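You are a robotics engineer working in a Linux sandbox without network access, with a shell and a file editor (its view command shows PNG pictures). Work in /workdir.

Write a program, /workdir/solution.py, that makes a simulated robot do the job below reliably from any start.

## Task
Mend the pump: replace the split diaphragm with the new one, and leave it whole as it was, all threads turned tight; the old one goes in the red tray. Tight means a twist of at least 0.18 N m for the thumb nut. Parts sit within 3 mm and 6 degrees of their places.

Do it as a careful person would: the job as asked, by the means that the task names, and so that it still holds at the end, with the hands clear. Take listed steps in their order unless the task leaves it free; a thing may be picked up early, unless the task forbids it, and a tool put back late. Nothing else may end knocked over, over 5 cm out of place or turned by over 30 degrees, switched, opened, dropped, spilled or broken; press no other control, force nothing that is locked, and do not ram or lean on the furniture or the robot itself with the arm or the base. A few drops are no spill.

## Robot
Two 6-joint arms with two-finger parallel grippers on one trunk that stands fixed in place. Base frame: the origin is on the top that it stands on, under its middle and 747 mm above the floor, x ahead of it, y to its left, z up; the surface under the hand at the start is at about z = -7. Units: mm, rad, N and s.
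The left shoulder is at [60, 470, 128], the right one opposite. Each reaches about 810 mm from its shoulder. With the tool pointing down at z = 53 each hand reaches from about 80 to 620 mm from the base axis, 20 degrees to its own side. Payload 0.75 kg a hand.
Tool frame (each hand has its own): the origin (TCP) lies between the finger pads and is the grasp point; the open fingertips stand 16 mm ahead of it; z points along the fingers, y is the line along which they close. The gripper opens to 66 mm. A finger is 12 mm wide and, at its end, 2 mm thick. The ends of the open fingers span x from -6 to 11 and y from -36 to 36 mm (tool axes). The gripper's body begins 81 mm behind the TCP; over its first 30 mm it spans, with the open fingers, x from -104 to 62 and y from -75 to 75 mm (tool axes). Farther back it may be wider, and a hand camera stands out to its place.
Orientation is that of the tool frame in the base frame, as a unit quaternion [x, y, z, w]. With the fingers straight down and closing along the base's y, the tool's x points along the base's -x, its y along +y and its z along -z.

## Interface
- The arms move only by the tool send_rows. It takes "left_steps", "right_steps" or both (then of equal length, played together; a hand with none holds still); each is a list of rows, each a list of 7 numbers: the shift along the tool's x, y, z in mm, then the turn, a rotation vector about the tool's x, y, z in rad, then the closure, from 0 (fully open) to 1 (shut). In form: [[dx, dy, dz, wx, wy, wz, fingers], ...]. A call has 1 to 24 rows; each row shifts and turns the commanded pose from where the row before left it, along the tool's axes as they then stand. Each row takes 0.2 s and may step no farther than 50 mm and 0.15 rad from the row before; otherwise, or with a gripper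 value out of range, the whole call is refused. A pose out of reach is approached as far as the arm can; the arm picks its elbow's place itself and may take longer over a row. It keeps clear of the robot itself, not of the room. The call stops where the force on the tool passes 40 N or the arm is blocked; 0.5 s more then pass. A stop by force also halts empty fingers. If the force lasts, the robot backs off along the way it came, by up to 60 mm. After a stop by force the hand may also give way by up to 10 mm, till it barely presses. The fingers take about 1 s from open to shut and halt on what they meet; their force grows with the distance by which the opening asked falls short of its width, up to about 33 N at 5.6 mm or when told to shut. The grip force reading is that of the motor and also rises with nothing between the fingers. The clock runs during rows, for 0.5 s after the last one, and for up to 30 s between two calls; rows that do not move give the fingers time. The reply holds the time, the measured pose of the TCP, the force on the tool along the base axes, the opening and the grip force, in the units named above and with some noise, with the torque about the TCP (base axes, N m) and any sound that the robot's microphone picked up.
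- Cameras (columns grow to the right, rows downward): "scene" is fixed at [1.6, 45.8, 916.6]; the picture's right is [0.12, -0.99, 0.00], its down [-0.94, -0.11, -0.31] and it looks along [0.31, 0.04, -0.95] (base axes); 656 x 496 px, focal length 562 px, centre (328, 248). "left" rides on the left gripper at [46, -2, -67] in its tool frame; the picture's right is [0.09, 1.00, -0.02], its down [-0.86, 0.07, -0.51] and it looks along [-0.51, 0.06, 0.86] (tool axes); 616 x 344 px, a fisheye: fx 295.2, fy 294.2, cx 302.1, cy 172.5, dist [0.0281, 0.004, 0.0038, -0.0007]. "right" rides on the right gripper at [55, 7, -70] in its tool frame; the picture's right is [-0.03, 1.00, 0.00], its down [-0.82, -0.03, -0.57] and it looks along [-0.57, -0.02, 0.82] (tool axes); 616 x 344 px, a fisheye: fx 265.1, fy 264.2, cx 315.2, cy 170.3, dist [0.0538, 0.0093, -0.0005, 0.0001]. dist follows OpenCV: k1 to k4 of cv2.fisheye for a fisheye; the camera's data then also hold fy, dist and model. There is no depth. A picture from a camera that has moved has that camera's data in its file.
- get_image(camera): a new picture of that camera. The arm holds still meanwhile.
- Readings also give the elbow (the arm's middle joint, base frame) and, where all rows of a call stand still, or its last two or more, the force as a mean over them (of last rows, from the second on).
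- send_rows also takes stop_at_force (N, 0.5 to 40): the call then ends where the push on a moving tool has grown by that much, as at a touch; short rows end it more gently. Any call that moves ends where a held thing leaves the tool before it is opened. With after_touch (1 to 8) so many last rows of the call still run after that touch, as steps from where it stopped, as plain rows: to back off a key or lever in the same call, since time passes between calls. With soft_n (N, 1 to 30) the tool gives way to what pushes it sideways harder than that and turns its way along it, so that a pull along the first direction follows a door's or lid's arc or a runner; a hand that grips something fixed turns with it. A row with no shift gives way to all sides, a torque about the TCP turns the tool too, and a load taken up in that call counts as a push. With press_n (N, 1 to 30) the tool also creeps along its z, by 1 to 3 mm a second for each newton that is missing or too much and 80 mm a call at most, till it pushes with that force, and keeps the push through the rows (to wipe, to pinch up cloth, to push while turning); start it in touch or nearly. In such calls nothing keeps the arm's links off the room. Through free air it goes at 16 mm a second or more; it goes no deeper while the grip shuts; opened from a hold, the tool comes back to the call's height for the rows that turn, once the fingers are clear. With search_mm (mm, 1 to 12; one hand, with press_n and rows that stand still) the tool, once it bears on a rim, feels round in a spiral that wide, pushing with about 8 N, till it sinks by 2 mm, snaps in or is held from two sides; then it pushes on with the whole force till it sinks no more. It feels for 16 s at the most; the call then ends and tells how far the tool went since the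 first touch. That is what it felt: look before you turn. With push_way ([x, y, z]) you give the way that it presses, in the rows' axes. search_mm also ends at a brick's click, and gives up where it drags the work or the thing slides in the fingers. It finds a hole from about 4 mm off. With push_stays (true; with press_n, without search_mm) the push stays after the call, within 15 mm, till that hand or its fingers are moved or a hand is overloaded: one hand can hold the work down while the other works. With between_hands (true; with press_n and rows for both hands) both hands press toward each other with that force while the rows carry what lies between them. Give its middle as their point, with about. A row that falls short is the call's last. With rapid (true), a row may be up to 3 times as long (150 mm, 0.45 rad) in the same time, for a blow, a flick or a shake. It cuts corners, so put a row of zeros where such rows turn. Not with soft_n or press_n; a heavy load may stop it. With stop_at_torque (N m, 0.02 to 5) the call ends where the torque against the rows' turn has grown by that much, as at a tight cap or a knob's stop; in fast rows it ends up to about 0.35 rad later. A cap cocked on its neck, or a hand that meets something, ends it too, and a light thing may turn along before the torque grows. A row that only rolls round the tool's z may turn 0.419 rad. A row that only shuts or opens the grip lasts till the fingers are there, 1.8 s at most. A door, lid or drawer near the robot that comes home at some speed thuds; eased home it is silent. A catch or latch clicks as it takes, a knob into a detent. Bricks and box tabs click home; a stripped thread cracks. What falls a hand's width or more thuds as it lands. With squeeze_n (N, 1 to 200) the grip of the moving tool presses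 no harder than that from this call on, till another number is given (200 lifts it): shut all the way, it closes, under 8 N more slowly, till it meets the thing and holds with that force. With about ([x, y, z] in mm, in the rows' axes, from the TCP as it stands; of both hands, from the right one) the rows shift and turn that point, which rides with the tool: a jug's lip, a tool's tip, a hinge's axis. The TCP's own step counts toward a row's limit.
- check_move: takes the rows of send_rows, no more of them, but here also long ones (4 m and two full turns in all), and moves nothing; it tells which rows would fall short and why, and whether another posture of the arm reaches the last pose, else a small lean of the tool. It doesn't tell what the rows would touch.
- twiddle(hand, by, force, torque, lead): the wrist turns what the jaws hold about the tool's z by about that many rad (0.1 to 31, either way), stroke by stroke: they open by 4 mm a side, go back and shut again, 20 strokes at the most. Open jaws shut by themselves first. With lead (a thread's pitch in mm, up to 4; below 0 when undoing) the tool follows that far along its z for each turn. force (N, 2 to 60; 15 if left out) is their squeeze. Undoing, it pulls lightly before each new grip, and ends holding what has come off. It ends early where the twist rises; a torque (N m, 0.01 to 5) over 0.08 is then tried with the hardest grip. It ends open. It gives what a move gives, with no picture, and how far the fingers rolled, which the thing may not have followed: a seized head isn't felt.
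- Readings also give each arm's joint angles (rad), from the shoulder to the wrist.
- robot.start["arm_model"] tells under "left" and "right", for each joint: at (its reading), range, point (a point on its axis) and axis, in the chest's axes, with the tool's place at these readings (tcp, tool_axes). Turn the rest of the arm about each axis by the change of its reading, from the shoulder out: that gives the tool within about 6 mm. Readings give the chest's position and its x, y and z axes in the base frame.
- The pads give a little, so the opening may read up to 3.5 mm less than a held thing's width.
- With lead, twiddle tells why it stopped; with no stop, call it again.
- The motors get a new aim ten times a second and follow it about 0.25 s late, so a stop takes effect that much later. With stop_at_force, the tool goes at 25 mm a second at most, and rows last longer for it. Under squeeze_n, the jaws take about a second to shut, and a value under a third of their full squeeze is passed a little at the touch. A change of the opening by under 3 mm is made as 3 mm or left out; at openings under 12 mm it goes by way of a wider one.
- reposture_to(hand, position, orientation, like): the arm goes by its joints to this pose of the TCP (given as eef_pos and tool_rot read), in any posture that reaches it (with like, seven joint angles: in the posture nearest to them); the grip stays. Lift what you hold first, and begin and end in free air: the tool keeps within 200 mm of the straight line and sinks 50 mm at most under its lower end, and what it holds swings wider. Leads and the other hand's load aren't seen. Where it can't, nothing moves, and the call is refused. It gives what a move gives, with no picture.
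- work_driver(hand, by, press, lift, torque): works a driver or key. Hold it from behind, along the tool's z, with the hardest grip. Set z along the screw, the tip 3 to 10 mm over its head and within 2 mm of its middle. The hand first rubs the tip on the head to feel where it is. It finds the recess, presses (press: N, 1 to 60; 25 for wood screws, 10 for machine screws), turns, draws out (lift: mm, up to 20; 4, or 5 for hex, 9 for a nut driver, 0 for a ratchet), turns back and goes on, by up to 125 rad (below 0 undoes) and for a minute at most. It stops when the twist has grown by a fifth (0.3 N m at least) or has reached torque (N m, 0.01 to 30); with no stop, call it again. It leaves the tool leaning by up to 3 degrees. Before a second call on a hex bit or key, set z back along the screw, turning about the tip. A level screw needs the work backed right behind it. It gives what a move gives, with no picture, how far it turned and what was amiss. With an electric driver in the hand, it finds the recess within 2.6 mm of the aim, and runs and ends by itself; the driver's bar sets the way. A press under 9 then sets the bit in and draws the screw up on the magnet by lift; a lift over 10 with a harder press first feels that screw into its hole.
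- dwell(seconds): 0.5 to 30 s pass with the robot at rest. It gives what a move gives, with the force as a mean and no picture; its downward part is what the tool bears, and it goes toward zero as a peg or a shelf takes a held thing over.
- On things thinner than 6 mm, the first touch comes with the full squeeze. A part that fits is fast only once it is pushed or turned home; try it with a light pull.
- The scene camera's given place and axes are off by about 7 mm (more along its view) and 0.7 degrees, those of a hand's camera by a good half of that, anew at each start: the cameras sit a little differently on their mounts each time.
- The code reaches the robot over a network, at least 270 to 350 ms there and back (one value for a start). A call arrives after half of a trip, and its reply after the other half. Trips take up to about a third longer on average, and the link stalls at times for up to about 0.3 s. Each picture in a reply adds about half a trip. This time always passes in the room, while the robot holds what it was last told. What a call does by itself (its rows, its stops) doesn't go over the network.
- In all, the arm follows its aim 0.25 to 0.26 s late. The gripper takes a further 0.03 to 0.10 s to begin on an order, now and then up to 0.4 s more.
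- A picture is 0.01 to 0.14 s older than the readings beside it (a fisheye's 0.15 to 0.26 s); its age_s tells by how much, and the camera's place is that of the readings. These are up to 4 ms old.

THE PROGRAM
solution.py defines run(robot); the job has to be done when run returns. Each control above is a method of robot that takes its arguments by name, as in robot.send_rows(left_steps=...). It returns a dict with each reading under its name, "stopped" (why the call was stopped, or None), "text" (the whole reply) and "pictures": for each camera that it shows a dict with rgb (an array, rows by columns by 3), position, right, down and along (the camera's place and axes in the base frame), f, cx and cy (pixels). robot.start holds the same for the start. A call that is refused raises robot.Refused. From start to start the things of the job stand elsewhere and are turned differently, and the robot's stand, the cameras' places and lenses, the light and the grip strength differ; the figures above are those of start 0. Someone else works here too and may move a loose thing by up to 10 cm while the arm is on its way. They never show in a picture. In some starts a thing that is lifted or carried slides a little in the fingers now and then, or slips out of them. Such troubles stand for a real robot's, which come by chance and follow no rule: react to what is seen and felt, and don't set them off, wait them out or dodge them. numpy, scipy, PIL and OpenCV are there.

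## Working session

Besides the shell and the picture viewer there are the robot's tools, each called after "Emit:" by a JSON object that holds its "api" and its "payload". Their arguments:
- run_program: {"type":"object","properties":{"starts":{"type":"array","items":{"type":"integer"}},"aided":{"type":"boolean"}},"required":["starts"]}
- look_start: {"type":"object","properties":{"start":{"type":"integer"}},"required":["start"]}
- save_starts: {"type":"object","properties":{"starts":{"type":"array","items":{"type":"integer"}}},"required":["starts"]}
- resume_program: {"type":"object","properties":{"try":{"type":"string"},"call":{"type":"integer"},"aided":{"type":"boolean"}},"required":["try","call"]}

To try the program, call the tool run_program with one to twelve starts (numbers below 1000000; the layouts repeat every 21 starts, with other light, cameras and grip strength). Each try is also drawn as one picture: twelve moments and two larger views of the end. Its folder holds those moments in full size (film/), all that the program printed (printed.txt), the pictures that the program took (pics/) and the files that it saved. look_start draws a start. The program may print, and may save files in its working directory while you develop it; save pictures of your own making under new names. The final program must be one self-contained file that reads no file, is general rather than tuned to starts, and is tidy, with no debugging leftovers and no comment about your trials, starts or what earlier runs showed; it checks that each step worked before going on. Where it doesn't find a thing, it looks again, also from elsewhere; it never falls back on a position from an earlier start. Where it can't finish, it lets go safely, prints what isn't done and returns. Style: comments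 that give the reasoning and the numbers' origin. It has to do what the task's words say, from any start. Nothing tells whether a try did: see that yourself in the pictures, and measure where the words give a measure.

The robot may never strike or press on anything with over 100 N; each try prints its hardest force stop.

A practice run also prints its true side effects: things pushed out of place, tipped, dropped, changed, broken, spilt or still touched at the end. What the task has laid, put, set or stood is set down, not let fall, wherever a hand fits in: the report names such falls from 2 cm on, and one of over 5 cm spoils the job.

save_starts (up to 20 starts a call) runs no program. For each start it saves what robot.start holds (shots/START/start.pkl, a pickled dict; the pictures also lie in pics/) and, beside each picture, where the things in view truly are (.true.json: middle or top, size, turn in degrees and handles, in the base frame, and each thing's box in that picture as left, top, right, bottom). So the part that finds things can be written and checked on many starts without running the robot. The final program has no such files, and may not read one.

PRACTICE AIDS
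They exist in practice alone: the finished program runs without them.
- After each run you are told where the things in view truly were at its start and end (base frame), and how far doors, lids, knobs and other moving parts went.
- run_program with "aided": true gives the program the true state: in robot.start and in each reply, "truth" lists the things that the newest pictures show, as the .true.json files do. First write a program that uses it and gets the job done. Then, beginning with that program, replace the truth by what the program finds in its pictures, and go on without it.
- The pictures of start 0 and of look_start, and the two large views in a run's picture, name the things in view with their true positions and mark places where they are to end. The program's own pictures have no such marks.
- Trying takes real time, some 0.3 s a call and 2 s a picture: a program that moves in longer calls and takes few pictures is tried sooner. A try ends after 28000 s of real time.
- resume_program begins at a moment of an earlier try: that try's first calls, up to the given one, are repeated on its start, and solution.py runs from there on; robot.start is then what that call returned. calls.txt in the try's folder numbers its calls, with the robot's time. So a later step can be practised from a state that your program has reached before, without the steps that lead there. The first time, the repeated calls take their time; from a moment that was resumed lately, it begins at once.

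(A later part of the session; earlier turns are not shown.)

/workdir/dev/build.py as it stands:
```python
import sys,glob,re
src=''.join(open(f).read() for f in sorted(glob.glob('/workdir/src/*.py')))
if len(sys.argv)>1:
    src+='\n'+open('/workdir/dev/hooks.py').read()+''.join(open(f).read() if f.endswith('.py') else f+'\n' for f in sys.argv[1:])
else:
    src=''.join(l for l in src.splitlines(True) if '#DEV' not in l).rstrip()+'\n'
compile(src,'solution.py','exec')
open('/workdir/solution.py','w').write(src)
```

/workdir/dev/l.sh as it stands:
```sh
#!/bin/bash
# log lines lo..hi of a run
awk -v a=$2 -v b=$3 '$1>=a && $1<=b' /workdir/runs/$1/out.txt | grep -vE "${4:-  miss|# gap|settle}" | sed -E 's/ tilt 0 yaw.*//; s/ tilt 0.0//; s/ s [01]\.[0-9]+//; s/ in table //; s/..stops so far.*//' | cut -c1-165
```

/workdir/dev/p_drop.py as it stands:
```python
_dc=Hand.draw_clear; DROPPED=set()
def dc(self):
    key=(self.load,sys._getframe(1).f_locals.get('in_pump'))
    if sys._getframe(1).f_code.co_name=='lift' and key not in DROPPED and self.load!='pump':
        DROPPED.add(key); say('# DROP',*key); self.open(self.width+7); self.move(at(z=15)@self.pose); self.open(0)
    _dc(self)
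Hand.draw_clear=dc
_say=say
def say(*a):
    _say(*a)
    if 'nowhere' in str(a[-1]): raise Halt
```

```bash
cd /workdir && dev/l.sh 048_start12 145 262 "  miss|# gap|settle|   see " | head -120
```

```text
145 325.9s l roll<strokes 8 [205.9  65.   88.5] F [-0.1  0.4  1.7] Mz -0.01 w 42.3 hold 17.5  
146 # spin 45.8 2.9 5.68
147 328.4s l open<pinch 2 [206.   64.8  88.4] F [ 0.8 -2.1  2.6] Mz -0.05 w 24.8 hold 17.5  
148 331.9s l roll<unscrew 13 [206.   64.6  88.5] F [0.9 1.  1.9] Mz -0.01 w 24.8 hold 17.4  
149 334.5s l move<lift 8 [205.2  64.7 103.9] F [ 1.3 -3.1 -2.8] Mz 0.02 w 24.8 hold 17.8  
150 # DROP near nut True
151 336.6s l open<dc 2 [205.2  64.7 103.9] F [ 1.4 -2.4 -3.3] Mz 0.01 w 31.8 hold 16.7  
152 338.0s l move<dc 3 [203.7  65.3 118.1] F [-1.5  3.4 -4.4] Mz 0.05 w 31.8 hold 18.0  
153 339.7s l open<dc 2 [203.8  65.2 118.6] F [ 0.8 -1.  -2.8] Mz 0.01 w 0.0 hold 17.5  
153 # FAILED the near nut slipped out of the fingers
154 342.2s l move<back_off 8 [202.9  63.3 179.9] F [ 0.2  1.2 -3.2] Mz 0.04 w 0.0 hold 16.8  
155 344.1s r press<back_off 5 [343.9  32.   94.7] F [11.9 15.7  5.7] Mz 0.06 w 0.0   
156 346.6s r move<back_off 8 [353.7  18.2 153.2] F [6.9 8.3 5.2] Mz 0.05 w 0.0   
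157 352.1s r go<rest 23 [ 257.9 -580.   216.9] F [ 4.8 -3.7  0.5] Mz -0.06 w 0.0   
158 354.1s l open<looks_at 2 [202.4  63.1 179.9] F [ 0.3  0.2 -1.8] Mz -0.07 w 65.5   
159 355.9s l go<views 4 [205.   75.9 174.6] F [ 1.3 -7.1  0.3] Mz -0.01 w 65.5   
161 359.3s l go<views 9 [235.7  54.5 167.4] F [-5.3 12.  -3.9] Mz 0.03 w 65.5   
163 362.2s l go<views 7 [225.6  92.6 173.7] F [ 3.6 -8.2  2.6] Mz -0.09 w 65.5   
164 # search 0.94 [206.2  60.5] -64.12
164 # on pins near nut 0.94 [-68.   0.  66.]
164 # team near nut left 54.53 40.78 3.4 0.0 0.3 [63.8  0.  78.6]
164 # team near nut left 54.53 40.78 3.4 0.0 0.3 [63.8 -0.  78.6]
165 374.4s l go<rest 24 [286.7 558.8 216. ] F [7.9 3.4 2.8] Mz 0.01 w 65.5   
166 376.1s l go<rest 4 [258.3 581.7 219. ] F [3.7 2.7 0.1] Mz 0.02 w 65.5   
167 377.3s r open<reach_for 2 [ 257.8 -580.   217. ] F [ 3.7 -3.   0.7] Mz 0.05 w 0.0   
168 382.9s r go<reach_for 23 [354.3  16.5 156.7] F [1.6 1.4 2. ] Mz 0.06 w 0.0   
170 385.6s r move<reach_for 6 [347.7  27.3 117.7] F [-11.2 -16.4  -4.3] Mz -0.03 w 0.0   
172 388.4s r move<reach_for 6 [345.   31.8  95.5] F [-11.2 -16.5  -3.2] Mz -0.07 w 0.0   
173 390.3s r move<hold_for 5 [344.9  32.4  94.5] F [ 6.4  6.  12.3] Mz 0.02 w 0.0   
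174 392.2s r press<hold_for 5 [344.9  32.2  94.5] F [ 6.7  8.9 19.8] Mz 0.04 w 0.0   
175 393.7s l open<reach_for 2 [258.3 581.9 218.7] F [4.4 1.9 1.9] Mz 0.03 w 42.7 hold 20.8  
176 399.4s l go<reach_for 24 [326.5 200.6 167.8] F [-6.   6.9 -3.6] Mz 0.0 w 42.7 hold 20.6  
177 402.2s l go<reach_for 10 [206.7  67.3 150.2] F [-2.7  7.3 -2.8] Mz 0.01 w 42.7 hold 21.0  
179 404.9s l move<reach_for 6 [206.7  64.7 106.8] F [ 2.4 -5.7  3.1] Mz -0.01 w 42.7 hold 21.2  
181 407.6s l move<reach_for 5 [207.3  64.3  86.6] F [ 2.3 -4.2  2.9] Mz 0.02 w 42.7 hold 21.3  
184 413.8s l open<strokes 2 [206.3  65.4  88.3] F [ 1.3 -3.6  2. ] Mz 0.0 w 42.7 hold 20.4  
185 415.1s l roll<strokes 2 [206.4  65.4  88.3] F [ 0.6 -3.5  2.6] Mz -0.03 w 42.7 hold 20.5  
186 # spin 0.0 2.9 5.33
187 417.5s l open<pinch 2 [205.9  64.9  88.5] F [ 1.6 -5.1  3.4] Mz 0.07 w 25.5 hold 21.2  
188 418.8s l roll<unscrew 13 [205.8  64.9  88.5] F [-0.1  4.  -1.2] Mz 0.1 w 24.8 hold 3.9 stopped in row 3 (left hand): the torque grew by the amount asked; the com
189 420.6s r press<unscrew 5 [344.8  32.1  94.4] F [ 8.9 12.5 16.4] Mz -0.04 w 0.0   
190 423.1s l move<lift 8 [209.9  67.   95.5] F [  3.8   1.5 -15.5] Mz 0.08 w 24.8 hold 17.7  
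191 424.9s l move<lift 5 [205.3  65.5  89.1] F [-0.7 -3.7  1.1] Mz 0.02 w 24.8 hold 15.0  
191 # FAILED the near nut does not come up with the fingers
192 426.6s l open<free_hands 2 [205.4  65.2  89.1] F [ 1.7 -5.2 -0.2] Mz -0.01 w 40.9 hold 15.9  
193 429.1s l move<back_off 8 [205.   66.  150.1] F [ 2.  -1.5 -0.6] Mz -0.01 w 40.9 hold 15.3  
194 431.0s r press<back_off 5 [344.3  31.3  94.9] F [-2.7 -4.3 -2.7] Mz -0.04 w 0.0   
195 433.5s r move<back_off 8 [355.7  17.  154.5] F [-4.7 -6.7 -1.1] Mz -0.1 w 0.0   
196 439.1s r go<rest 23 [ 260.3 -581.4  224.8] F [ 7.1 -3.6  4.2] Mz -0.03 w 0.0   
197 440.7s l open<looks_at 2 [204.9  66.  150.1] F [-0.1  2.  -3.3] Mz -0.03 w 65.8   
198 442.4s l go<views 4 [207.4  51.3 177.9] F [-1.9  7.  -2.5] Mz 0.01 w 65.8   
200 446.7s l go<views 14 [220.3  65.8 170.2] F [ 0.7 -4.2 -0.7] Mz -0.06 w 65.8   
202 451.2s l go<views 15 [201.7  81.5 177.5] F [ 0.9 -2.6 -1.1] Mz -0.02 w 65.8   
203 # search 0.88 [204.   66.6] -11.39
203 # on pins near nut 0.89 [-68.2   0.1  66. ]
203 # team near nut left 54.53 39.59 3.4 0.0 0.3 [63.8  0.  78.7]
203 # team near nut left 54.53 39.59 3.4 0.0 0.3 [63.8 -0.  78.7]
204 462.3s l go<rest 19 [259.7 581.2 219.9] F [2.8 1.7 1.8] Mz 0.06 w 65.8   
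205 463.6s r open<reach_for 2 [ 260.4 -581.3  224.7] F [ 3.9 -1.4  2.3] Mz -0.01 w 0.0   
206 469.2s r go<reach_for 23 [357.   14.2 159.2] F [-10.8 -15.5  -4.6] Mz -0.02 w 0.0   
208 472.0s r move<reach_for 6 [348.8  26.7 111.2] F [-2.  -2.1  0.1] Mz 0.05 w 0.0   
210 474.5s r move<reach_for 5 [344.5  31.7  95.1] F [11.  15.7  2.1] Mz 0.03 w 0.0   
214 483.9s r move<hold_for 4 [343.6  32.8  94.7] F [ 3.   5.2 -0.1] Mz -0.03 w 0.0   
215 485.8s r press<hold_for 5 [343.7  32.4  94.6] F [-0.5  1.  13.7] Mz -0.09 w 0.0   
216 487.3s l open<reach_for 2 [259.7 581.2 219.6] F [2.6 3.4 1.5] Mz 0.02 w 42.7 hold 14.3  
217 493.1s l go<reach_for 24 [327.5 200.3 169.2] F [-5.6  6.6 -2.8] Mz -0.02 w 42.7 hold 15.9  
218 496.0s l go<reach_for 10 [207.9  66.3 150.7] F [-3.9 10.7 -4. ] Mz 0.03 w 42.7 hold 15.2  
220 498.8s l move<reach_for 6 [205.9  64.8 107.1] F [-0.3 -0.2  1.4] Mz -0.01 w 42.7 hold 14.5  
222 501.4s l move<reach_for 6 [206.4  65.9  87.1] F [-2.3  4.  -0.2] Mz 0.02 w 42.7 hold 15.0  
224 505.2s l open<strokes 2 [205.1  65.9  88.1] F [-0.4  0.7 -0.3] Mz 0.0 w 42.7 hold 15.4  
225 506.6s l roll<strokes 2 [205.1  65.9  88.1] F [ 1.7 -2.7  2.5] Mz 0.02 w 42.7 hold 15.7  
226 # spin 0.0 2.9 5.11
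227 509.1s l open<pinch 2 [205.4  65.5  88. ] F [ 1.4 -3.1  4.2] Mz 0.05 w 25.2 hold 15.9  
228 513.7s l roll<unscrew 13 [205.5  65.1  88. ] F [-0.4  0.9  1.5] Mz -0.11 w 24.8 hold 16.1  
229 515.3s l open<strokes 2 [205.3  65.1  88. ] F [-1.   1.2 -0.5] Mz -0.03 w 43.0 hold 15.0  
230 517.8s l roll<strokes 8 [205.1  66.1  88.1] F [-1.1  4.8 -0.1] Mz -0.01 w 43.0 hold 16.2  
230 # spin 2.9 2.9 5.11
231 519.4s l open<pinch 2 [205.2  65.8  88.1] F [-0.5 -0.7  1.8] Mz -0.01 w 25.5 hold 15.5  
232 522.9s l roll<unscrew 13 [205.6  65.5  88. ] F [ 1.  -0.2  1.4] Mz -0.09 w 25.5 hold 15.6  
233 524.4s l open<strokes 2 [205.3  65.4  88. ] F [-0.5  0.9  1.5] Mz -0.06 w 42.3 hold 15.7  
234 526.8s l roll<strokes 8 [205.3  65.4  88. ] F [0.7 0.7 0.5] Mz 0.03 w 42.3 hold 16.7  
235 # spin 5.8 2.9 5.39
236 529.2s l open<pinch 2 [205.6  65.4  87.8] F [0.8 0.8 0.9] Mz -0.04 w 24.8 hold 15.2  
237 532.7s l roll<unscrew 13 [204.8  65.8  87.9] F [-1.3  2.2  1.7] Mz -0.08 w 24.8 hold 16.4  
238 534.2s l open<strokes 2 [204.6  65.9  87.9] F [-2.7  5.9 -0.4] Mz -0.06 w 43.0 hold 16.1  
239 536.7s l roll<strokes 8 [204.7  65.6  87.9] F [-0.8 -1.5  2.6] Mz 0.03 w 43.0 hold 14.8  
239 # spin 8.7 2.9 5.39
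240 538.2s l open<pinch 2 [205.2  65.3  87.9] F [ 2.3 -3.4  2.6] Mz 0.0 w 25.5 hold 16.0  
241 543.3s l roll<unscrew 13 [205.1  65.6  88. ] F [ 1.  -1.6  4.4] Mz -0.1 w 25.5 hold 16.1  
242 545.0s l open<strokes 2 [205.   65.5  88. ] F [-1.4 -1.4  0.7] Mz -0.1 w 42.3 hold 16.5  
243 547.5s l roll<strokes 8 [205.6  66.3  88. ] F [-0.7  4.4  0.6] Mz -0.02 w 42.3 hold 16.2  
244 # spin 11.6 2.9 5.65
245 549.6s l open<pinch 2 [205.8  65.7  88.1] F [ 0.4 -0.3  2.4] Mz 0.04 w 24.8 hold 15.8  
246 554.8s l roll<unscrew 13 [204.7  65.9  88. ] F [ 1.6 -0.9  6. ] Mz -0.07 w 24.8 hold 15.1  
247 557.3s l move<lift 8 [203.9  66.3 102.7] F [ 0.9 -4.5 -2.5] Mz -0.01 w 24.8 hold 15.7  
249 559.4s l move<draw_clear 3 [203.6  66.7 105. ] F [-0.3  1.5 -3.3] Mz -0.04 w 24.8 hold 16.8  
250 561.2s r press<back_off 5 [343.3  31.   94.3] F [10.8 16.3  6.6] Mz 0.05 w 0.0   
251 563.7s r move<back_off 8 [354.1  16.5 157.4] F [-12.3 -17.   -6.3] Mz -0.03 w 0.0   
253 567.1s l go<set_down 8 [207.6 188.8 106.6] F [ 3.  -5.6 -0.1] Mz -0.02 w 24.8   
254 # place [206.  192.   -0.8] 0.0
255 570.8s l move<set_down 11 [206.5 189.9  25.7] F [0.4 0.8 1.7] Mz 0.02 w 24.8   
256 572.6s l sink<touch_down 5 [206.  191.3  22.6] F [ 0.7 -0.7  1.3] Mz 0.05 w 24.8   
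257 574.6s l sink<touch_down 5 [205.6 192.3  19.2] F [ 1.7 -1.2  2.4] Mz 0.01 w 24.8   
258 576.4s l sink<touch_down 5 [205.3 192.9  17.3] F [ 0.6 -1.7  2.9] Mz 0.05 w 24.8   
258 # ground 0.06
259 578.3s l press<set_down 5 [205.3 193.   17.3] F [ 0.9 -1.2 -1.2] Mz -0.02 w 24.8   
260 579.8s l open<set_down 2 [205.2 193.   17.3] F [ 0.8 -2.6 -0.9] Mz -0.03 w 43.0   
261 582.1s l move<back_off 7 [204.7 193.9  62.6] F [-1.3  3.5 -4.1] Mz 0.1 w 43.0   
262 ## STEP 3 take the far nut off t 582.1 cpu 22
262 ## END t 582.1 cpu 22
```

```bash
cd /workdir && python3 dev/build.py "MAXFAIL=6;STOP=13" dev/p_drop.py && grep "## STEP" runs/047_start10/out.txt
```

```text
0 ## STEP 0 find the things t 0 cpu 0
24 ## STEP 1 get both hands to the pump t 51.2 cpu 10
49 ## STEP 2 take the near nut off t 116.0 cpu 22
216 ## STEP 3 take the far nut off t 477.9 cpu 37
403 ## STEP 4 take the cover off t 863.3 cpu 48
446 ## STEP 5 look into the pump t 958.2 cpu 60
451 ## STEP 6 take the keeper out t 965.9 cpu 60
522 ## STEP 7 take the lever out t 1141.3 cpu 75
565 ## STEP 8 take the old diaphragm out t 1223.6 cpu 81
625 ## STEP 9 put the old diaphragm in the tray t 1383.7 cpu 111
638 ## STEP 10 fit the new diaphragm t 1413.4 cpu 112
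697 ## STEP 11 fit the lever t 1532.8 cpu 114
739 ## STEP 12 fit the keeper t 1613.8 cpu 116
```

Emit:
{"api": "resume_program", "payload": {"try": "047_start10", "call": 739, "aided": true}}

```text
start 10: the program ran to its end; ended at 1720 s after 56 calls; force stops 0; side effects: none; picture: runs/049_start10/film.png
truly, at the start (base frame, mm): 
truly, at the end (base frame, mm): 
resume 047_start10/ck_12.pkl 0.9
751 the keeper slipped out of the fingers
halted
```

```bash
cd /workdir && dev/l.sh 049_start10 739 800 "  miss|# gap|settle" | head -90; ls runs/049_start10/ov
```

```text
739 ## STEP 12 fit the keeper t 0 cpu 1
740 1615.3s l open<reach_for 2 [221.5 129.1 105.1] F [-1.7  1.8 -2.8] Mz 0.01 w 30.4   
741 1617.7s l go<reach_for 7 [115.9 232.5  86.5] F [ 2.5 -7.8  0.2] Mz -0.05 w 30.4   
742    see keeper 1.00 |u| 0.9 at [114.8 236.3  -3.9] yaw -75.2 
743 1620.4s l move<reach_for 6 [116.5 233.8  41. ] F [ 1.  -1.6  2.3] Mz -0.01 w 30.4   
744    see keeper 1.00 |u| 1.0 at [114.9 236.4  -4.2] yaw -75.2 
745 1623.0s l move<reach_for 6 [115.9 233.7  17.3] F [-0.3  2.8  0.6] Mz 0.07 w 30.4   
746 1624.7s l open<pinch 2 [116.6 233.8  17.3] F [0.6 1.1 3.1] Mz -0.04 w 14.1   
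747 1627.8s l move<lift 11 [116.1 234.   42.2] F [-1.6  2.8 -5. ] Mz -0.01 w 14.1   
748    see keeper 1.00 |u| 0.9 at [114.9 237.1  20.2] yaw -75.1 tilt 0.2 in left [ 2.9  0.1 21.9] 
748 # DROP keeper False
749 1630.3s l open<dc 2 [116.3 234.   42.3] F [-0.4 -0.2  0. ] Mz -0.02 w 21.1   
750 1631.8s l move<dc 3 [115.8 235.5  56.9] F [-1.1 -1.  -5.4] Mz 0.01 w 21.1   
751 1633.5s l open<dc 2 [115.8 235.5  57.1] F [ 1.1 -2.7 -4.1] Mz 0.0 w 0.0   
751 # FAILED the keeper slipped out of the fingers
752 1636.0s l move<back_off 8 [115.1 235.6 117.7] F [ 0.  -3.1 -3.4] Mz 0.01 w 0.0   
753 1638.5s l open<looks_at 2 [115.2 235.6 117.7] F [ 0.3 -1.6  0.8] Mz -0.01 w 65.9   
754 1640.6s l go<views 6 [113.  271.1 118.1] F [ 1.3 -7.4  3.9] Mz 0.0 w 65.9   
756 1644.5s l go<views 12 [152.2 242.  115.8] F [-3.6  3.  -1.4] Mz -0.01 w 65.9   
758 1649.9s l go<views 20 [121.2 198.4 121. ] F [-1.6  7.2 -3.7] Mz 0.01 w 65.9   
759 # search 0.73 [115.1 238.5] -75.25
759    see keeper 1.00 |u| 0.7 at [115.4 236.3  -5.5] yaw -75.2 
759    see keeper 1.00 |u| 0.5 at [115.3 237.1  -4.4] yaw -75.2 
759    see keeper 1.00 |u| 0.5 at [115.3 237.   -4.4] yaw -75.2 
759 # examine keeper 0 1.0
759 # hollow -0.48
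759 # hollow 0.0
760 1652.6s l open<reach_for 2 [121.4 197.9 121.8] F [-1.3  7.4 -2.9] Mz 0.09 w 31.0   
761 1656.8s l go<reach_for 17 [115.2 234.4  88.1] F [ 1.2 -8.5  0.9] Mz -0.01 w 31.0   
762    see keeper 1.00 |u| 0.6 at [115.3 237.   -4.5] yaw -75.2 
763 1659.7s l move<reach_for 7 [115.6 234.7  39.8] F [-0.8  0.6  2.6] Mz -0.01 w 31.0   
764    see keeper 1.00 |u| 0.7 at [115.3 237.   -4.7] yaw -75.2 
765 1662.4s l move<reach_for 6 [114.9 235.   16.4] F [ 0.6 -4.3  1.4] Mz -0.02 w 31.0   
766 1664.0s l open<pinch 2 [114.8 235.   16.4] F [-0.2 -4.   1.7] Mz -0.06 w 14.1   
767 1667.1s l move<lift 11 [115.2 235.5  40.8] F [-1.4  2.5 -4.4] Mz -0.06 w 14.1   
768    see keeper 1.00 |u| 0.7 at [115.5 237.2  19.5] yaw -105.5 tilt 0.4 in left [ 2.   0.1 21.4] 
769 1669.2s l move<draw_clear 3 [115.1 235.2  42. ] F [-1.6  0.3 -5.8] Mz 0.0 w 14.1   
770 1671.8s l go<insert 8 [224.4 164.2  98.2] F [-4.7  7.3 -2.2] Mz -0.04 w 14.1   
771    see keeper 0.95 |u| 0.6 at [224.2 166.3  76.1] yaw -81.0 tilt 0.3 in left [ 1.8  0.1 21.6] 
771    see pump 0.73 |u| 0.5 at [220.9 124.8  -3.5] yaw -95.8 
772 1674.3s l move<insert 5 [225.5 165.5  75.3] F [-2.   4.5  0.2] Mz -0.01 w 14.1   
773 1676.8s l home_in<line_up 8 [225.8 164.9  70.5] F [-1.2  3.5 -0.3] Mz -0.02 w 14.1   
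774    see keeper 0.95 |u| 0.4 at [225.6 167.   48.7] yaw -80.7 tilt 0.3 in left [ 1.7  0.1 21.8] 
774    see pump 0.94 |u| 0.4 at [220.8 124.7  -3.5] yaw -95.8 
774 # probe (0, 0) [-45.2   0.5  55.3]
775 1679.4s l sink<insert 5 [225.6 165.5  66.1] F [-1.5  2.8  4.1] Mz 0.05 w 14.1   
775 # sunk [-45.7   0.1  -1.6]
776 1681.2s l press<pushed_home 5 [225.6 165.5  66. ] F [ 2.2 -6.6 12.5] Mz 0.01 w 14.1   
777 1683.1s l press<pushed_home 5 [225.6 165.3  65.5] F [ 3.6 -7.1 16.9] Mz 0.01 w 14.1   
778 1685.0s l press<pushed_home 5 [225.5 165.8  64.3] F [ 2.5 -3.3 16.3] Mz 0.0 w 14.1   
779 1686.9s l press<let_go 5 [225.5 165.8  64.3] F [-1.   1.4 -2.3] Mz 0.0 w 14.1   
780 1688.4s l open<let_go 2 [225.3 166.   64.3] F [-1.7  1.4 -2.5] Mz -0.01 w 31.0   
781 1690.9s l move<back_off 8 [224.5 166.8 124.4] F [ 0.  -2.1 -2.8] Mz 0.0 w 31.0   
782 1692.6s l open<reach_for 2 [224.8 167.  124.4] F [-1.1  2.9 -4.2] Mz 0.02 w 0.0   
783 1694.5s l go<reach_for 5 [225.3 163.4 145.2] F [-0.1  2.4 -5.2] Mz 0.03 w 0.0   
784    see pump 0.85 |u| 0.4 at [220.5 124.5  -3.5] yaw -95.7 
785 1697.4s l move<reach_for 7 [226.7 164.   97.1] F [ 0.2 -4.9  2.8] Mz -0.06 w 0.0   
786    see pump 0.59 |u| 0.5 at [220.6 124.5  -3.5] yaw -95.6 
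786    see pump 0.66 |u| 0.2 at [220.7 124.5  -3.5] yaw -95.2 
787 1703.3s l move<reach_for 6 [227.3 164.6  75.9] F [ 2.4 -1.8  3.1] Mz -0.01 w 0.0   
789 1707.7s l sink<touch_down 5 [226.3 165.4  70.4] F [-1.   3.3  0.1] Mz -0.01 w 0.0   
790 1709.6s l sink<touch_down 5 [226.1 165.8  66.8] F [ 0.1 -0.7  4.7] Mz -0.01 w 0.0   
791 1711.5s l sink<touch_down 5 [226.2 165.8  66.7] F [-0.8  3.6 10.3] Mz 0.01 w 0.0   
792 1713.4s l press<pushed_home 5 [226.3 165.8  66.5] F [ 1.7 -1.  16.2] Mz 0.0 w 0.0   
793 1715.3s l press<pushed_home 5 [226.4 165.8  65.7] F [ 4.2 -7.4 27.9] Mz -0.05 w 0.0   ['heard: snap']
794 1717.1s l press<back_off 5 [226.4 165.9  65.9] F [-0.8  2.5  3.8] Mz 0.0 w 0.0   
795 1719.6s l move<back_off 8 [225.3 165.4 126.9] F [-1.   4.1 -6.1] Mz -0.01 w 0.0   
795 ## STEP 13 fit the cover t 1719.6 cpu 6
795 ## END t 1719.6 cpu 6
0742.jpg
0744.jpg
0748.jpg
0755.jpg
0757.jpg
0759.jpg
0762.jpg
0764.jpg
0768.jpg
0771.jpg
0774.jpg
0784.jpg
0786.jpg
```

```bash
cd /workdir && ls runs | sed -E 's/.*start//' | sort -n | uniq -c | awk '{printf "%s(L%d)x%s ", $2, $2%21, $1}'; echo; python3 dev/build.py "MAXFAIL=6"; cp -r src bak/src_049; df -h /workdir | tail -1; du -sh runs
```

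```text
0(L0)x12 1(L1)x4 2(L2)x2 3(L3)x4 4(L4)x5 5(L5)x4 6(L6)x1 7(L7)x4 8(L8)x4 9(L9)x3 10(L10)x3 11(L11)x1 12(L12)x3 13(L13)x1 14(L14)x1 15(L15)x1 16(L16)x1 17(L17)x28 18(L18)x1 19(L19)x1 21(L0)x1 22(L1)x3 
/dev/vda        252G  5.0G   77G   7% /
3.5G	runs
```

Emit:
{"api": "run_program", "payload": {"starts": [22,9,31,33,23,21], "aided": true}}

```text
start 22: the program ran to its end; ended at 1598 s after 724 calls; force stops 0; side effects: none; picture: runs/050_start22/film.png
truly, at the start (base frame, mm): air pump middle [193.0, 204.0, 32.0], turned -52.0 degrees; pump cover middle [197.0, 199.0, 33.0], turned -52.0 degrees; new diaphragm middle [204.0, 479.0, 8.0], turned 135.0 degrees; thumb nut middle [156.0, 252.0, 63.0], turned 58.0 degrees; thumb nut middle [238.0, 147.0, 65.0], turned 143.0 degrees; scrap top [213.0, -28.0, 1.0], turned 173.0 degrees; teal t-shirt middle [290.0, -323.0, 32.0], its own corners (two of the hem, then the upper outer ends) [[311.0, -385.0, -2.0], [267.0, -331.0, -2.0], [307.0, -218.0, -2.0], [331.0, -301.0, -2.0]], the middle of its top edge [313.0, -309.0, 74.0], 17% lying open; air pump leaflet middle [472.0, 240.0, 130.0], turned -103.0 degrees; spares board middle [309.0, 401.0, 1.0], turned -122.0 degrees; orange towel middle [356.0, 656.0, 18.0], its own corners [[263.0, 670.0, -2.0], [300.0, 578.0, -2.0], [364.0, 535.0, 0.0], [452.0, 724.0, -2.0]], 23% lying open; sponge filter leaflet middle [447.0, -890.0, 130.0], turned -93.0 degrees
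truly, at the end (base frame, mm): air pump middle [194.0, 203.0, 32.0], turned -53.0 degrees; pump cover middle [197.0, 198.0, 33.0], turned -53.0 degrees; thumb nut middle [157.0, 252.0, 63.0], turned 140.0 degrees; thumb nut middle [238.0, 145.0, 63.0], turned 97.0 degrees; split diaphragm middle [222.0, -35.0, 12.0], turned -173.0 degrees; scrap top [213.0, -28.0, 1.0], turned 173.0 degrees; orange towel middle [356.0, 656.0, 18.0], its own corners [[263.0, 670.0, -2.0], [300.0, 578.0, -2.0], [364.0, 535.0, 0.0], [452.0, 724.0, -2.0]], 23% lying open; spares board middle [309.0, 401.0, 1.0], turned -122.0 degrees; teal t-shirt middle [290.0, -323.0, 32.0], its own corners (two of the hem, then the upper outer ends) [[311.0, -385.0, -2.0], [267.0, -331.0, -2.0], [307.0, -218.0, -2.0], [331.0, -301.0, -2.0]], the middle of its top edge [313.0, -309.0, 74.0], 17% lying open; temple leaflet middle [243.0, -878.0, 130.0], turned -93.0 degrees; sponge filter leaflet middle [447.0, -890.0, 130.0], turned -93.0 degrees; air pump leaflet middle [472.0, 240.0, 130.0], turned -103.0 degrees
The pump is mended, both nuts are tight, and the old diaphragm is in the tray.

start 9: the program ran to its end; ended at 1647 s after 751 calls; force stops 0; side effects: none; picture: runs/050_start9/film.png
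truly, at the start (base frame, mm): air pump middle [159.0, 75.0, 36.0], turned -80.0 degrees; pump cover middle [160.0, 69.0, 36.0], turned -80.0 degrees; new diaphragm middle [195.0, 264.0, 18.0], turned 99.0 degrees; thumb nut middle [147.0, 140.0, 69.0], turned -80.0 degrees; thumb nut middle [172.0, -2.0, 70.0], turned -153.0 degrees; scrap top [257.0, -109.0, 1.0], turned 35.0 degrees; air pump leaflet middle [468.0, 150.0, 130.0], turned -78.0 degrees; red tray middle [257.0, -109.0, 8.0], turned 35.0 degrees; spares board middle [210.0, 258.0, 2.0], turned -104.0 degrees; orange towel middle [297.0, 515.0, 19.0], its own corners [[204.0, 517.0, -2.0], [252.0, 430.0, -2.0], [322.0, 397.0, 0.0], [383.0, 597.0, -2.0]], 23% lying open; teal t-shirt middle [368.0, -463.0, 32.0], its own corners (two of the hem, then the upper outer ends) [[397.0, -521.0, -1.0], [346.0, -474.0, -1.0], [370.0, -357.0, -1.0], [405.0, -436.0, -2.0]], the middle of its top edge [388.0, -446.0, 74.0], 17% lying open
truly, at the end (base frame, mm): air pump middle [157.0, 80.0, 36.0], turned -81.0 degrees; pump cover middle [156.0, 74.0, 36.0], turned -81.0 degrees; thumb nut middle [147.0, 145.0, 69.0], turned 157.0 degrees; thumb nut middle [169.0, 2.0, 69.0], turned -167.0 degrees; split diaphragm middle [247.0, -109.0, 13.0], turned -123.0 degrees; scrap top [258.0, -108.0, 1.0], turned 35.0 degrees; orange towel middle [297.0, 515.0, 19.0], its own corners [[204.0, 517.0, -2.0], [252.0, 430.0, -2.0], [322.0, 397.0, 0.0], [383.0, 597.0, -2.0]], 23% lying open; teal t-shirt middle [368.0, -463.0, 32.0], its own corners (two of the hem, then the upper outer ends) [[397.0, -521.0, -1.0], [346.0, -474.0, -1.0], [370.0, -357.0, -1.0], [405.0, -436.0, -2.0]], the middle of its top edge [388.0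, -446.0, 74.0], 17% lying open; spares board middle [210.0, 258.0, 2.0], turned -104.0 degrees
358 the tray is not where it was
383 the old diaphragm has moved
511 the cover does not come up with the fingers
The pump is mended, both nuts are tight, and the old diaphragm is in the tray.

start 31: the program ran to its end; ended at 263 s after 81 calls; force stops 0; side effects: none; picture: runs/050_start31/film.png
truly, at the start (base frame, mm): 
truly, at the end (base frame, mm): 
16 the left hand finds no clear way
32 the left hand finds no clear way
48 the left hand finds no clear way
64 the left hand finds no clear way
74 the left hand finds no clear way
Could not find the things: the left hand finds no clear way.
Not done: find the things; get both hands to the pump; take the near nut off; take the far nut off; take the cover off; look into the pump; take the keeper out; take the lever out; take the old diaphragm out; put the old diaphragm in the tray; fit the new diaphragm; fit the lever; fit the keeper; fit the cover; screw the near nut tight; screw the far nut tight; put the pump back
81 the left hand finds no clear way
halted

start 33: the program ran to its end; ended at 1770 s after 877 calls; force stops 0; side effects: none; picture: runs/050_start33/film.png
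truly, at the start (base frame, mm): air pump middle [269.0, 51.0, 38.0], turned -11.0 degrees; pump cover middle [275.0, 49.0, 38.0], turned -11.0 degrees; new diaphragm middle [265.0, 330.0, 20.0], turned -111.0 degrees; thumb nut middle [204.0, 63.0, 71.0], turned -11.0 degrees; thumb nut middle [346.0, 36.0, 72.0], turned -167.0 degrees; scrap top [237.0, -82.0, 4.0], turned -74.0 degrees; air pump leaflet middle [488.0, 203.0, 132.0], turned -94.0 degrees; red tray middle [237.0, -82.0, 11.0], turned -74.0 degrees; spares board middle [275.0, 359.0, 4.0], turned -115.0 degrees; teal t-shirt middle [324.0, -380.0, 35.0], its own corners (two of the hem, then the upper outer ends) [[346.0, -441.0, 1.0], [301.0, -389.0, 1.0], [340.0, -275.0, 1.0], [364.0, -358.0, 1.0]], the middle of its top edge [346.0, -366.0, 76.0], 17% lying open
truly, at the end (base frame, mm): air pump middle [266.0, 59.0, 38.0], turned -16.0 degrees; pump cover middle [271.0, 58.0, 38.0], turned -16.0 degrees; thumb nut middle [202.0, 78.0, 71.0], turned 148.0 degrees; thumb nut middle [341.0, 37.0, 71.0], turned 91.0 degrees; split diaphragm middle [229.0, -83.0, 16.0], turned 1.0 degrees; scrap top [237.0, -82.0, 4.0], turned -74.0 degrees; orange towel middle [375.0, 599.0, 21.0], its own corners [[283.0, 612.0, 1.0], [321.0, 521.0, 0.0], [386.0, 479.0, 2.0], [470.0, 669.0, 0.0]], 23% lying open; teal t-shirt middle [324.0, -380.0, 35.0], its own corners (two of the hem, then the upper outer ends) [[346.0, -441.0, 1.0], [301.0, -389.0, 1.0], [340.0, -275.0, 1.0], [364.0, -358.0, 1.0]], the middle of its top edge [346.0, -366.0, 76.0], 17% lying open; spares board middle [275.0, 359.0, 4.0], turned -115.0 degrees; temple leaflet middle [285.0, -935.0, 132.0], turned -92.0 degrees; sponge filter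 leaflet middle [490.0, -944.0, 132.0], turned -92.0 degrees
456 a pose is out of reach
479 the old diaphragm is not where it was
The pump is mended, both nuts are tight, and the old diaphragm is in the tray.

start 23: the program ran to its end; ended at 1573 s after 701 calls; force stops 0; side effects: none; picture: runs/050_start23/film.png
truly, at the start (base frame, mm): 
truly, at the end (base frame, mm): 
527 a pose is out of reach
The pump is mended, both nuts are tight, and the old diaphragm is in the tray.

start 21: the program ran to its end; ended at 474 s after 225 calls; force stops 0; side effects: none; picture: runs/050_start21/film.png
truly, at the start (base frame, mm): air pump middle [225.0, 37.0, 27.0], turned -74.0 degrees; pump cover middle [226.0, 32.0, 27.0], turned -74.0 degrees; new diaphragm middle [301.0, 301.0, 4.0], turned 143.0 degrees; thumb nut middle [208.0, 93.0, 57.0], turned -32.0 degrees; thumb nut middle [244.0, -30.0, 58.0], turned -79.0 degrees; scrap top [379.0, -33.0, -3.0], turned 60.0 degrees; red tray middle [379.0, -33.0, 3.0], turned 60.0 degrees; teal t-shirt middle [295.0, -407.0, 28.0], its own corners (two of the hem, then the upper outer ends) [[305.0, -471.0, -6.0], [271.0, -411.0, -6.0], [329.0, -307.0, -6.0], [338.0, -393.0, -6.0]], the middle of its top edge [319.0, -397.0, 70.0], 17% lying open; air pump leaflet middle [590.0, 83.0, 126.0], turned -101.0 degrees; spares board middle [410.0, 329.0, -3.0], turned -56.0 degrees
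truly, at the end (base frame, mm): air pump middle [224.0, 37.0, 27.0], turned -74.0 degrees; pump cover middle [226.0, 33.0, 27.0], turned -74.0 degrees; new diaphragm middle [301.0, 301.0, 4.0], turned 143.0 degrees; thumb nut middle [214.0, 212.0, -1.0], turned -111.0 degrees; thumb nut middle [244.0, -30.0, 58.0], turned -79.0 degrees; scrap top [379.0, -33.0, -3.0], turned 60.0 degrees; teal t-shirt middle [295.0, -407.0, 28.0], its own corners (two of the hem, then the upper outer ends) [[305.0, -471.0, -6.0], [271.0, -411.0, -6.0], [329.0, -307.0, -6.0], [338.0, -393.0, -6.0]], the middle of its top edge [319.0, -397.0, 70.0], 17% lying open; orange towel middle [527.0, 546.0, 14.0], its own corners [[438.0, 576.0, -6.0], [459.0, 478.0, -6.0], [515.0, 425.0, -4.0], [633.0, 597.0, -6.0]], 23% lying open; spares board middle [410.0, 329.0, -3.0], turned -56.0 degrees; temple leaflet middle [153.0, -945.0, 126.0], turned -103.0 degrees; sponge filter leaflet middle [352.0, -992.0, 126.0], turned -103.0 degrees
212 a pose is out of reach
212 a pose is out of reach
212 a pose is out of reach
212 a pose is out of reach
212 a pose is out of reach
Could not take the far nut off: a pose is out of reach.
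Not done: take the far nut off; take the cover off; look into the pump; take the keeper out; take the lever out; take the old diaphragm out; put the old diaphragm in the tray; fit the new diaphragm; fit the lever; fit the keeper; fit the cover; screw the near nut tight; screw the far nut tight; put the pump back
```

```bash
cd /workdir && dev/l.sh 050_start31 0 34 "  miss|# gap|settle" | head -70; dev/l.sh 050_start21 195 214 "  miss|# gap|settle" | head -50
```

```text
0 ## STEP 0 find the things t 0 cpu 0
1 4.7s l fold_away<survey 20 [259.5 579.5 229.2] F [ 0.5 -1.1  1.9] Mz -0.05 w 65.9   
2 10.4s r fold_away<survey 24 [ 255.1 -577.3  225.5] F [-3.1  1.6 -2.9] Mz 0.01 w 65.9   
3 11.9s r fold_away<survey 2 [ 255.4 -579.   224.8] F [-4.6  3.  -3.9] Mz 0.0 w 65.9   
4 # search 0.39 [494. 120.] -98.0
4 # search 0.65 [222. 130.] -94.0
4 # search 0.41 [124. 234.] -82.0
4 # search 0.7 [ 290. -100.] -118.0
4 # search 0.44 [524. -32.] -90.0
5 23.6s l go<views 24 [138.7 136.2 301.9] F [ 0.4 -0.6  3.1] Mz 0.14 w 65.9   
6 25.9s l go<views 7 [140.9 141.1 118.6] F [-0.1  0.4  1.5] Mz -0.06 w 65.9   
7    see near nut nan |u| 0.0 at [226.7 197.8  57. ] yaw -94.0 in pump [-68.   0.  62.] | err [-17.3   8.8   4.5]
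7    see far nut nan |u| 0.0 at [217.3  62.2  57. ] yaw -94.0 in pump [68.  0. 62.] | err [-14.7   0.2   4.5]
7    see cover nan |u| 0.0 at [222. 130.   7.] yaw -94.0 in pump [ 0.  0. 12.] | err [-16.    5.    2.7]
7    see near nut nan |u| 0.0 at [226.7 197.8  57. ] yaw -94.0 in pump [-68.   0.  62.] | err [-17.3   8.8   4.5]
7    see far nut nan |u| 0.0 at [217.3  62.2  57. ] yaw -94.0 in pump [68.  0. 62.] | err [-14.7   0.2   4.5]
7    see cover nan |u| 0.0 at [222. 130.   7.] yaw -94.0 in pump [ 0.  0. 12.] | err [-16.    5.    2.7]
8 29.7s l go<views 7 [158.9  71.6 179.6] F [-0.8 10.7 -4.1] Mz -0.05 w 65.9   
9    see near nut nan |u| 0.0 at [226.7 197.8  57. ] yaw -94.0 in pump [-68.   0.  62.] | err [-17.3   8.8   4.5]
9    see far nut nan |u| 0.0 at [217.3  62.2  57. ] yaw -94.0 in pump [68.  0. 62.] | err [-14.7   0.2   4.5]
9    see cover nan |u| 0.0 at [222. 130.   7.] yaw -94.0 in pump [ 0.  0. 12.] | err [-16.    5.    2.7]
9    see near nut nan |u| 0.0 at [226.7 197.8  57. ] yaw -94.0 in pump [-68.   0.  62.] | err [-17.3   8.8   4.5]
9    see far nut nan |u| 0.0 at [217.3  62.2  57. ] yaw -94.0 in pump [68.  0. 62.] | err [-14.7   0.2   4.5]
9    see cover nan |u| 0.0 at [222. 130.   7.] yaw -94.0 in pump [ 0.  0. 12.] | err [-16.    5.    2.7]
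10 37.0s l go<rest 24 [277.3 561.7 311.5] F [6.6 1.4 4.8] Mz 0.02 w 65.9   
11 39.3s l go<rest 7 [260.4 578.9 231.6] F [5.2 1.7 3.3] Mz -0.01 w 65.9   
12 # search 0.2 [590. 130.] -182.0
13 46.0s l go<views 18 [538.  166.8 137.6] F [-0.8  0.6 -0.4] Mz 0.0 w 65.9   
14    see near nut nan |u| 0.0 at [226.7 197.8  57. ] yaw -94.0 in pump [-68.   0.  62.] | err [-17.3   8.8   4.5]
14    see far nut nan |u| 0.0 at [217.3  62.2  57. ] yaw -94.0 in pump [68.  0. 62.] | err [-14.7   0.2   4.5]
14    see cover nan |u| 0.0 at [222. 130.   7.] yaw -94.0 in pump [ 0.  0. 12.] | err [-16.    5.    2.7]
14    see near nut nan |u| 0.0 at [226.7 197.8  57. ] yaw -94.0 in pump [-68.   0.  62.] | err [-17.3   8.8   4.5]
14    see far nut nan |u| 0.0 at [217.3  62.2  57. ] yaw -94.0 in pump [68.  0. 62.] | err [-14.7   0.2   4.5]
14    see cover nan |u| 0.0 at [222. 130.   7.] yaw -94.0 in pump [ 0.  0. 12.] | err [-16.    5.    2.7]
14 # search 0.2 [592. 134.] -50.0
14    see near nut 0.20 |u| 1.5 at [548.3 186.1  57. ] yaw -50.0 in pump [-68.   0.  62.] | err [304.3  -2.9   4.5]
14    see far nut 0.36 |u| 2.2 at [635.7  81.9  57. ] yaw -50.0 in pump [68.  0. 62.] | err [403.7  19.9   4.5]
14    see cover 0.19 |u| 4.0 at [592. 134.   7.] yaw -50.0 in pump [ 0.  0. 12.] | err [354.    9.    2.7]
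15 50.4s l go<views 10 [572.7 219.2 183.5] F [ 3.7 -1.6  3.3] Mz -0.02 w 65.9   
16    see near nut nan |u| 0.0 at [226.7 197.8  57. ] yaw -94.0 in pump [-68.   0.  62.] | err [-17.3   8.8   4.5]
16    see far nut nan |u| 0.0 at [217.3  62.2  57. ] yaw -94.0 in pump [68.  0. 62.] | err [-14.7   0.2   4.5]
16    see cover nan |u| 0.0 at [222. 130.   7.] yaw -94.0 in pump [ 0.  0. 12.] | err [-16.    5.    2.7]
16    see near nut nan |u| 0.0 at [226.7 197.8  57. ] yaw -94.0 in pump [-68.   0.  62.] | err [-17.3   8.8   4.5]
16    see far nut nan |u| 0.0 at [217.3  62.2  57. ] yaw -94.0 in pump [68.  0. 62.] | err [-14.7   0.2   4.5]
16    see cover nan |u| 0.0 at [222. 130.   7.] yaw -94.0 in pump [ 0.  0. 12.] | err [-16.    5.    2.7]
16 # FAILED the left hand finds no clear way
17 54.9s l move<back_off 8 [568.5 235.3 242.8] F [10.  -3.5  3.2] Mz -0.06 w 65.9   
18 60.6s l fold_away<survey 24 [258.8 577.4 228.4] F [5.3 2.  1.5] Mz 0.02 w 65.9   
19 62.0s l fold_away<survey 2 [258.7 578.2 228.4] F [ 3.7  1.2 -0.5] Mz 0.03 w 65.9   
20 66.8s r fold_away<survey 20 [ 261.9 -581.7  230.1] F [-1.   1.  -0.4] Mz 0.02 w 65.9   
21 # search 0.38 [124. 234.] -82.0
21 # search 0.2 [588. 130.] -2.0
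21 # search 0.38 [124. 234.] -82.0
21 # search 0.71 [ 290. -102.] -118.0
21 # search 0.44 [524. -30.] -90.0
22 77.5s l go<views 18 [534.8 165.2 132. ] F [-4.2  2.8 -1.4] Mz -0.06 w 65.9   
23    see near nut 0.27 |u| 3.7 at [520.  132.4  57. ] yaw -2.0 in pump [-68.   0.  62.] | err [276.  -56.6   4.5]
23    see far nut 0.45 |u| 4.4 at [656.  127.6  57. ] yaw -2.0 in pump [68.  0. 62.] | err [412.  -61.4   4.5]
23    see cover 0.17 |u| 2.5 at [588. 130.   7.] yaw -2.0 in pump [ 0.  0. 12.] | err [350.    5.    2.7]
23    see near nut 0.24 |u| 3.1 at [520.  132.4  57. ] yaw -2.0 in pump [-68.   0.  62.] | err [276.  -56.6   4.5]
23    see far nut 0.27 |u| 3.5 at [656.  127.6  57. ] yaw -2.0 in pump [68.  0. 62.] | err [412.  -61.4   4.5]
23    see cover 0.13 |u| 4.0 at [588. 130.   7.] yaw -2.0 in pump [ 0.  0. 12.] | err [350.    5.    2.7]
23 # search 0.24 [592. 136.] -54.0
23    see near nut 0.26 |u| 0.4 at [552. 191.  57.] yaw -54.0 in pump [-68.   0.  62.] | err [308.    2.    4.5]
23    see far nut 0.22 |u| 2.1 at [632.  81.  57.] yaw -54.0 in pump [68.  0. 62.] | err [400.   19.    4.5]
23    see cover 0.17 |u| 2.6 at [592. 136.   7.] yaw -54.0 in pump [ 0.  0. 12.] | err [354.   11.    2.7]
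24 82.7s l go<views 10 [570.1 220.6 179. ] F [-8.8  2.7 -2.5] Mz 0.01 w 65.9   
25    see near nut 0.38 |u| 2.2 at [520.  132.4  57. ] yaw -2.0 in pump [-68.   0.  62.] | err [276.  -56.6   4.5]
25    see far nut 0.57 |u| 0.9 at [656.  127.6  57. ] yaw -2.0 in pump [68.  0. 62.] | err [412.  -61.4   4.5]
25    see cover 0.25 |u| 2.8 at [588. 130.   7.] yaw -2.0 in pump [ 0.  0. 12.] | err [350.    5.    2.7]
195 395.7s l press<set_down 5 [214.5 217.8  12.2] F [-0.8  0.8  1.9] Mz -0.02 w 21.8   
196 397.1s l open<set_down 2 [214.5 217.8  12.2] F [-1.3  1.9 -2.2] Mz -0.02 w 39.8   
197 399.3s l move<back_off 7 [213.7 217.8  56.9] F [-0.4  2.6 -4.7] Mz 0.0 w 39.8   
198    see near nut 0.91 |u| 0.5 at [214.8 217.2  -5.6] yaw -59.8 | err [0.8 5.2 1.5]
198 ## STEP 3 take the far nut off t 399.3 cpu 31
198 # team far nut right 53.19 50.84 3.52 0.0 0.55 [-52.4 -11.2  57. ]
198 # team far nut right 53.19 50.84 3.52 0.0 0.55 [-52.4 -11.2  57. ]
199 409.0s r go<rest 24 [ 255.9 -584.4  224.1] F [ 7.3 -3.6  2.2] Mz -0.02 w 0.0   
200 410.8s l open<reach_for 2 [213.8 217.7  57.1] F [-1.1  2.7 -4.7] Mz 0.02 w 0.0   
201 416.5s l go<reach_for 24 [188.  146.1 113.5] F [ 2.5 -7.  -0.1] Mz 0.12 w 0.0   
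202 419.7s l go<reach_for 12 [170.5 116.  133.5] F [-1.  -4.4 -2.5] Mz -0.06 w 0.0   
203    see far nut nan |u| 0.0 at [245.9 -24.7  53.2] yaw -72.9 in pump [67.9 -0.1 62.7] | err [1.9 5.3 1.2]
203    see cover 0.97 |u| 0.4 at [227.4  36.5   5.7] yaw -73.0 in pump [ 0.  0. 12.] | err [1.4 5.5 1.8]
204 422.4s l move<reach_for 7 [187.6  99.3  91.1] F [-0.4  5.6 -1.4] Mz 0.0 w 0.0   
205    see far nut nan |u| 0.0 at [246.  -24.2  53.1] yaw -73.0 in pump [67.9 -0.1 62.7] | err [2.  5.8 1.2]
205    see cover 0.97 |u| 1.2 at [227.5  36.2   5.7] yaw -73.0 in pump [ 0.  0. 12.] | err [1.5 5.2 1.8]
206 425.1s l move<reach_for 7 [195.1  90.5  69.3] F [-1.5  4.9 -2.5] Mz -0.04 w 0.0   
207 427.1s l move<hold_for 6 [195.1  90.2  65.6] F [-2.2  2.2  6. ] Mz 0.08 w 0.0   
208 428.9s l press<hold_for 5 [195.   91.3  65.4] F [ 0.1 -7.9 14.9] Mz -0.17 w 0.0   
209 430.8s r open<reach_for 2 [ 255.9 -584.4  224. ] F [ 5.  -2.4  0.3] Mz 0.0 w 39.1 hold 16.2  
210 436.4s r go<reach_for 24 [246.8 -23.4 131.9] F [ -5.5 -11.7  -3.4] Mz 0.0 w 39.1 hold 15.7  
211 437.6s r go<reach_for 2 [247.1 -22.5 134. ] F [ -4.1 -11.5  -3.4] Mz 0.01 w 39.1 hold 17.3  
212    see far nut 0.89 |u| 0.6 at [245.8 -25.3  53.1] yaw -73.1 in pump [67.9 -0.1 62.7] | err [1.8 4.7 1.2]
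212    see cover 0.89 |u| 3.4 at [228.1  36.    5.7] yaw -73.6 in pump [ 0.  0. 12.] | err [2.1 4.  1.8]
212 # FAILED a pose is out of reach
212 # FAILED a pose is out of reach
212 # FAILED a pose is out of reach
212 # FAILED a pose is out of reach
212 # FAILED a pose is out of reach
213 443.8s l go<rest 24 [345.6 311.2 230.4] F [ 6.7 -5.1  2.2] Mz -0.09 w 0.0   
214 449.4s l go<rest 24 [262.  577.  224.4] F [6.6 3.1 2.6] Mz -0.01 w 0.0   
```

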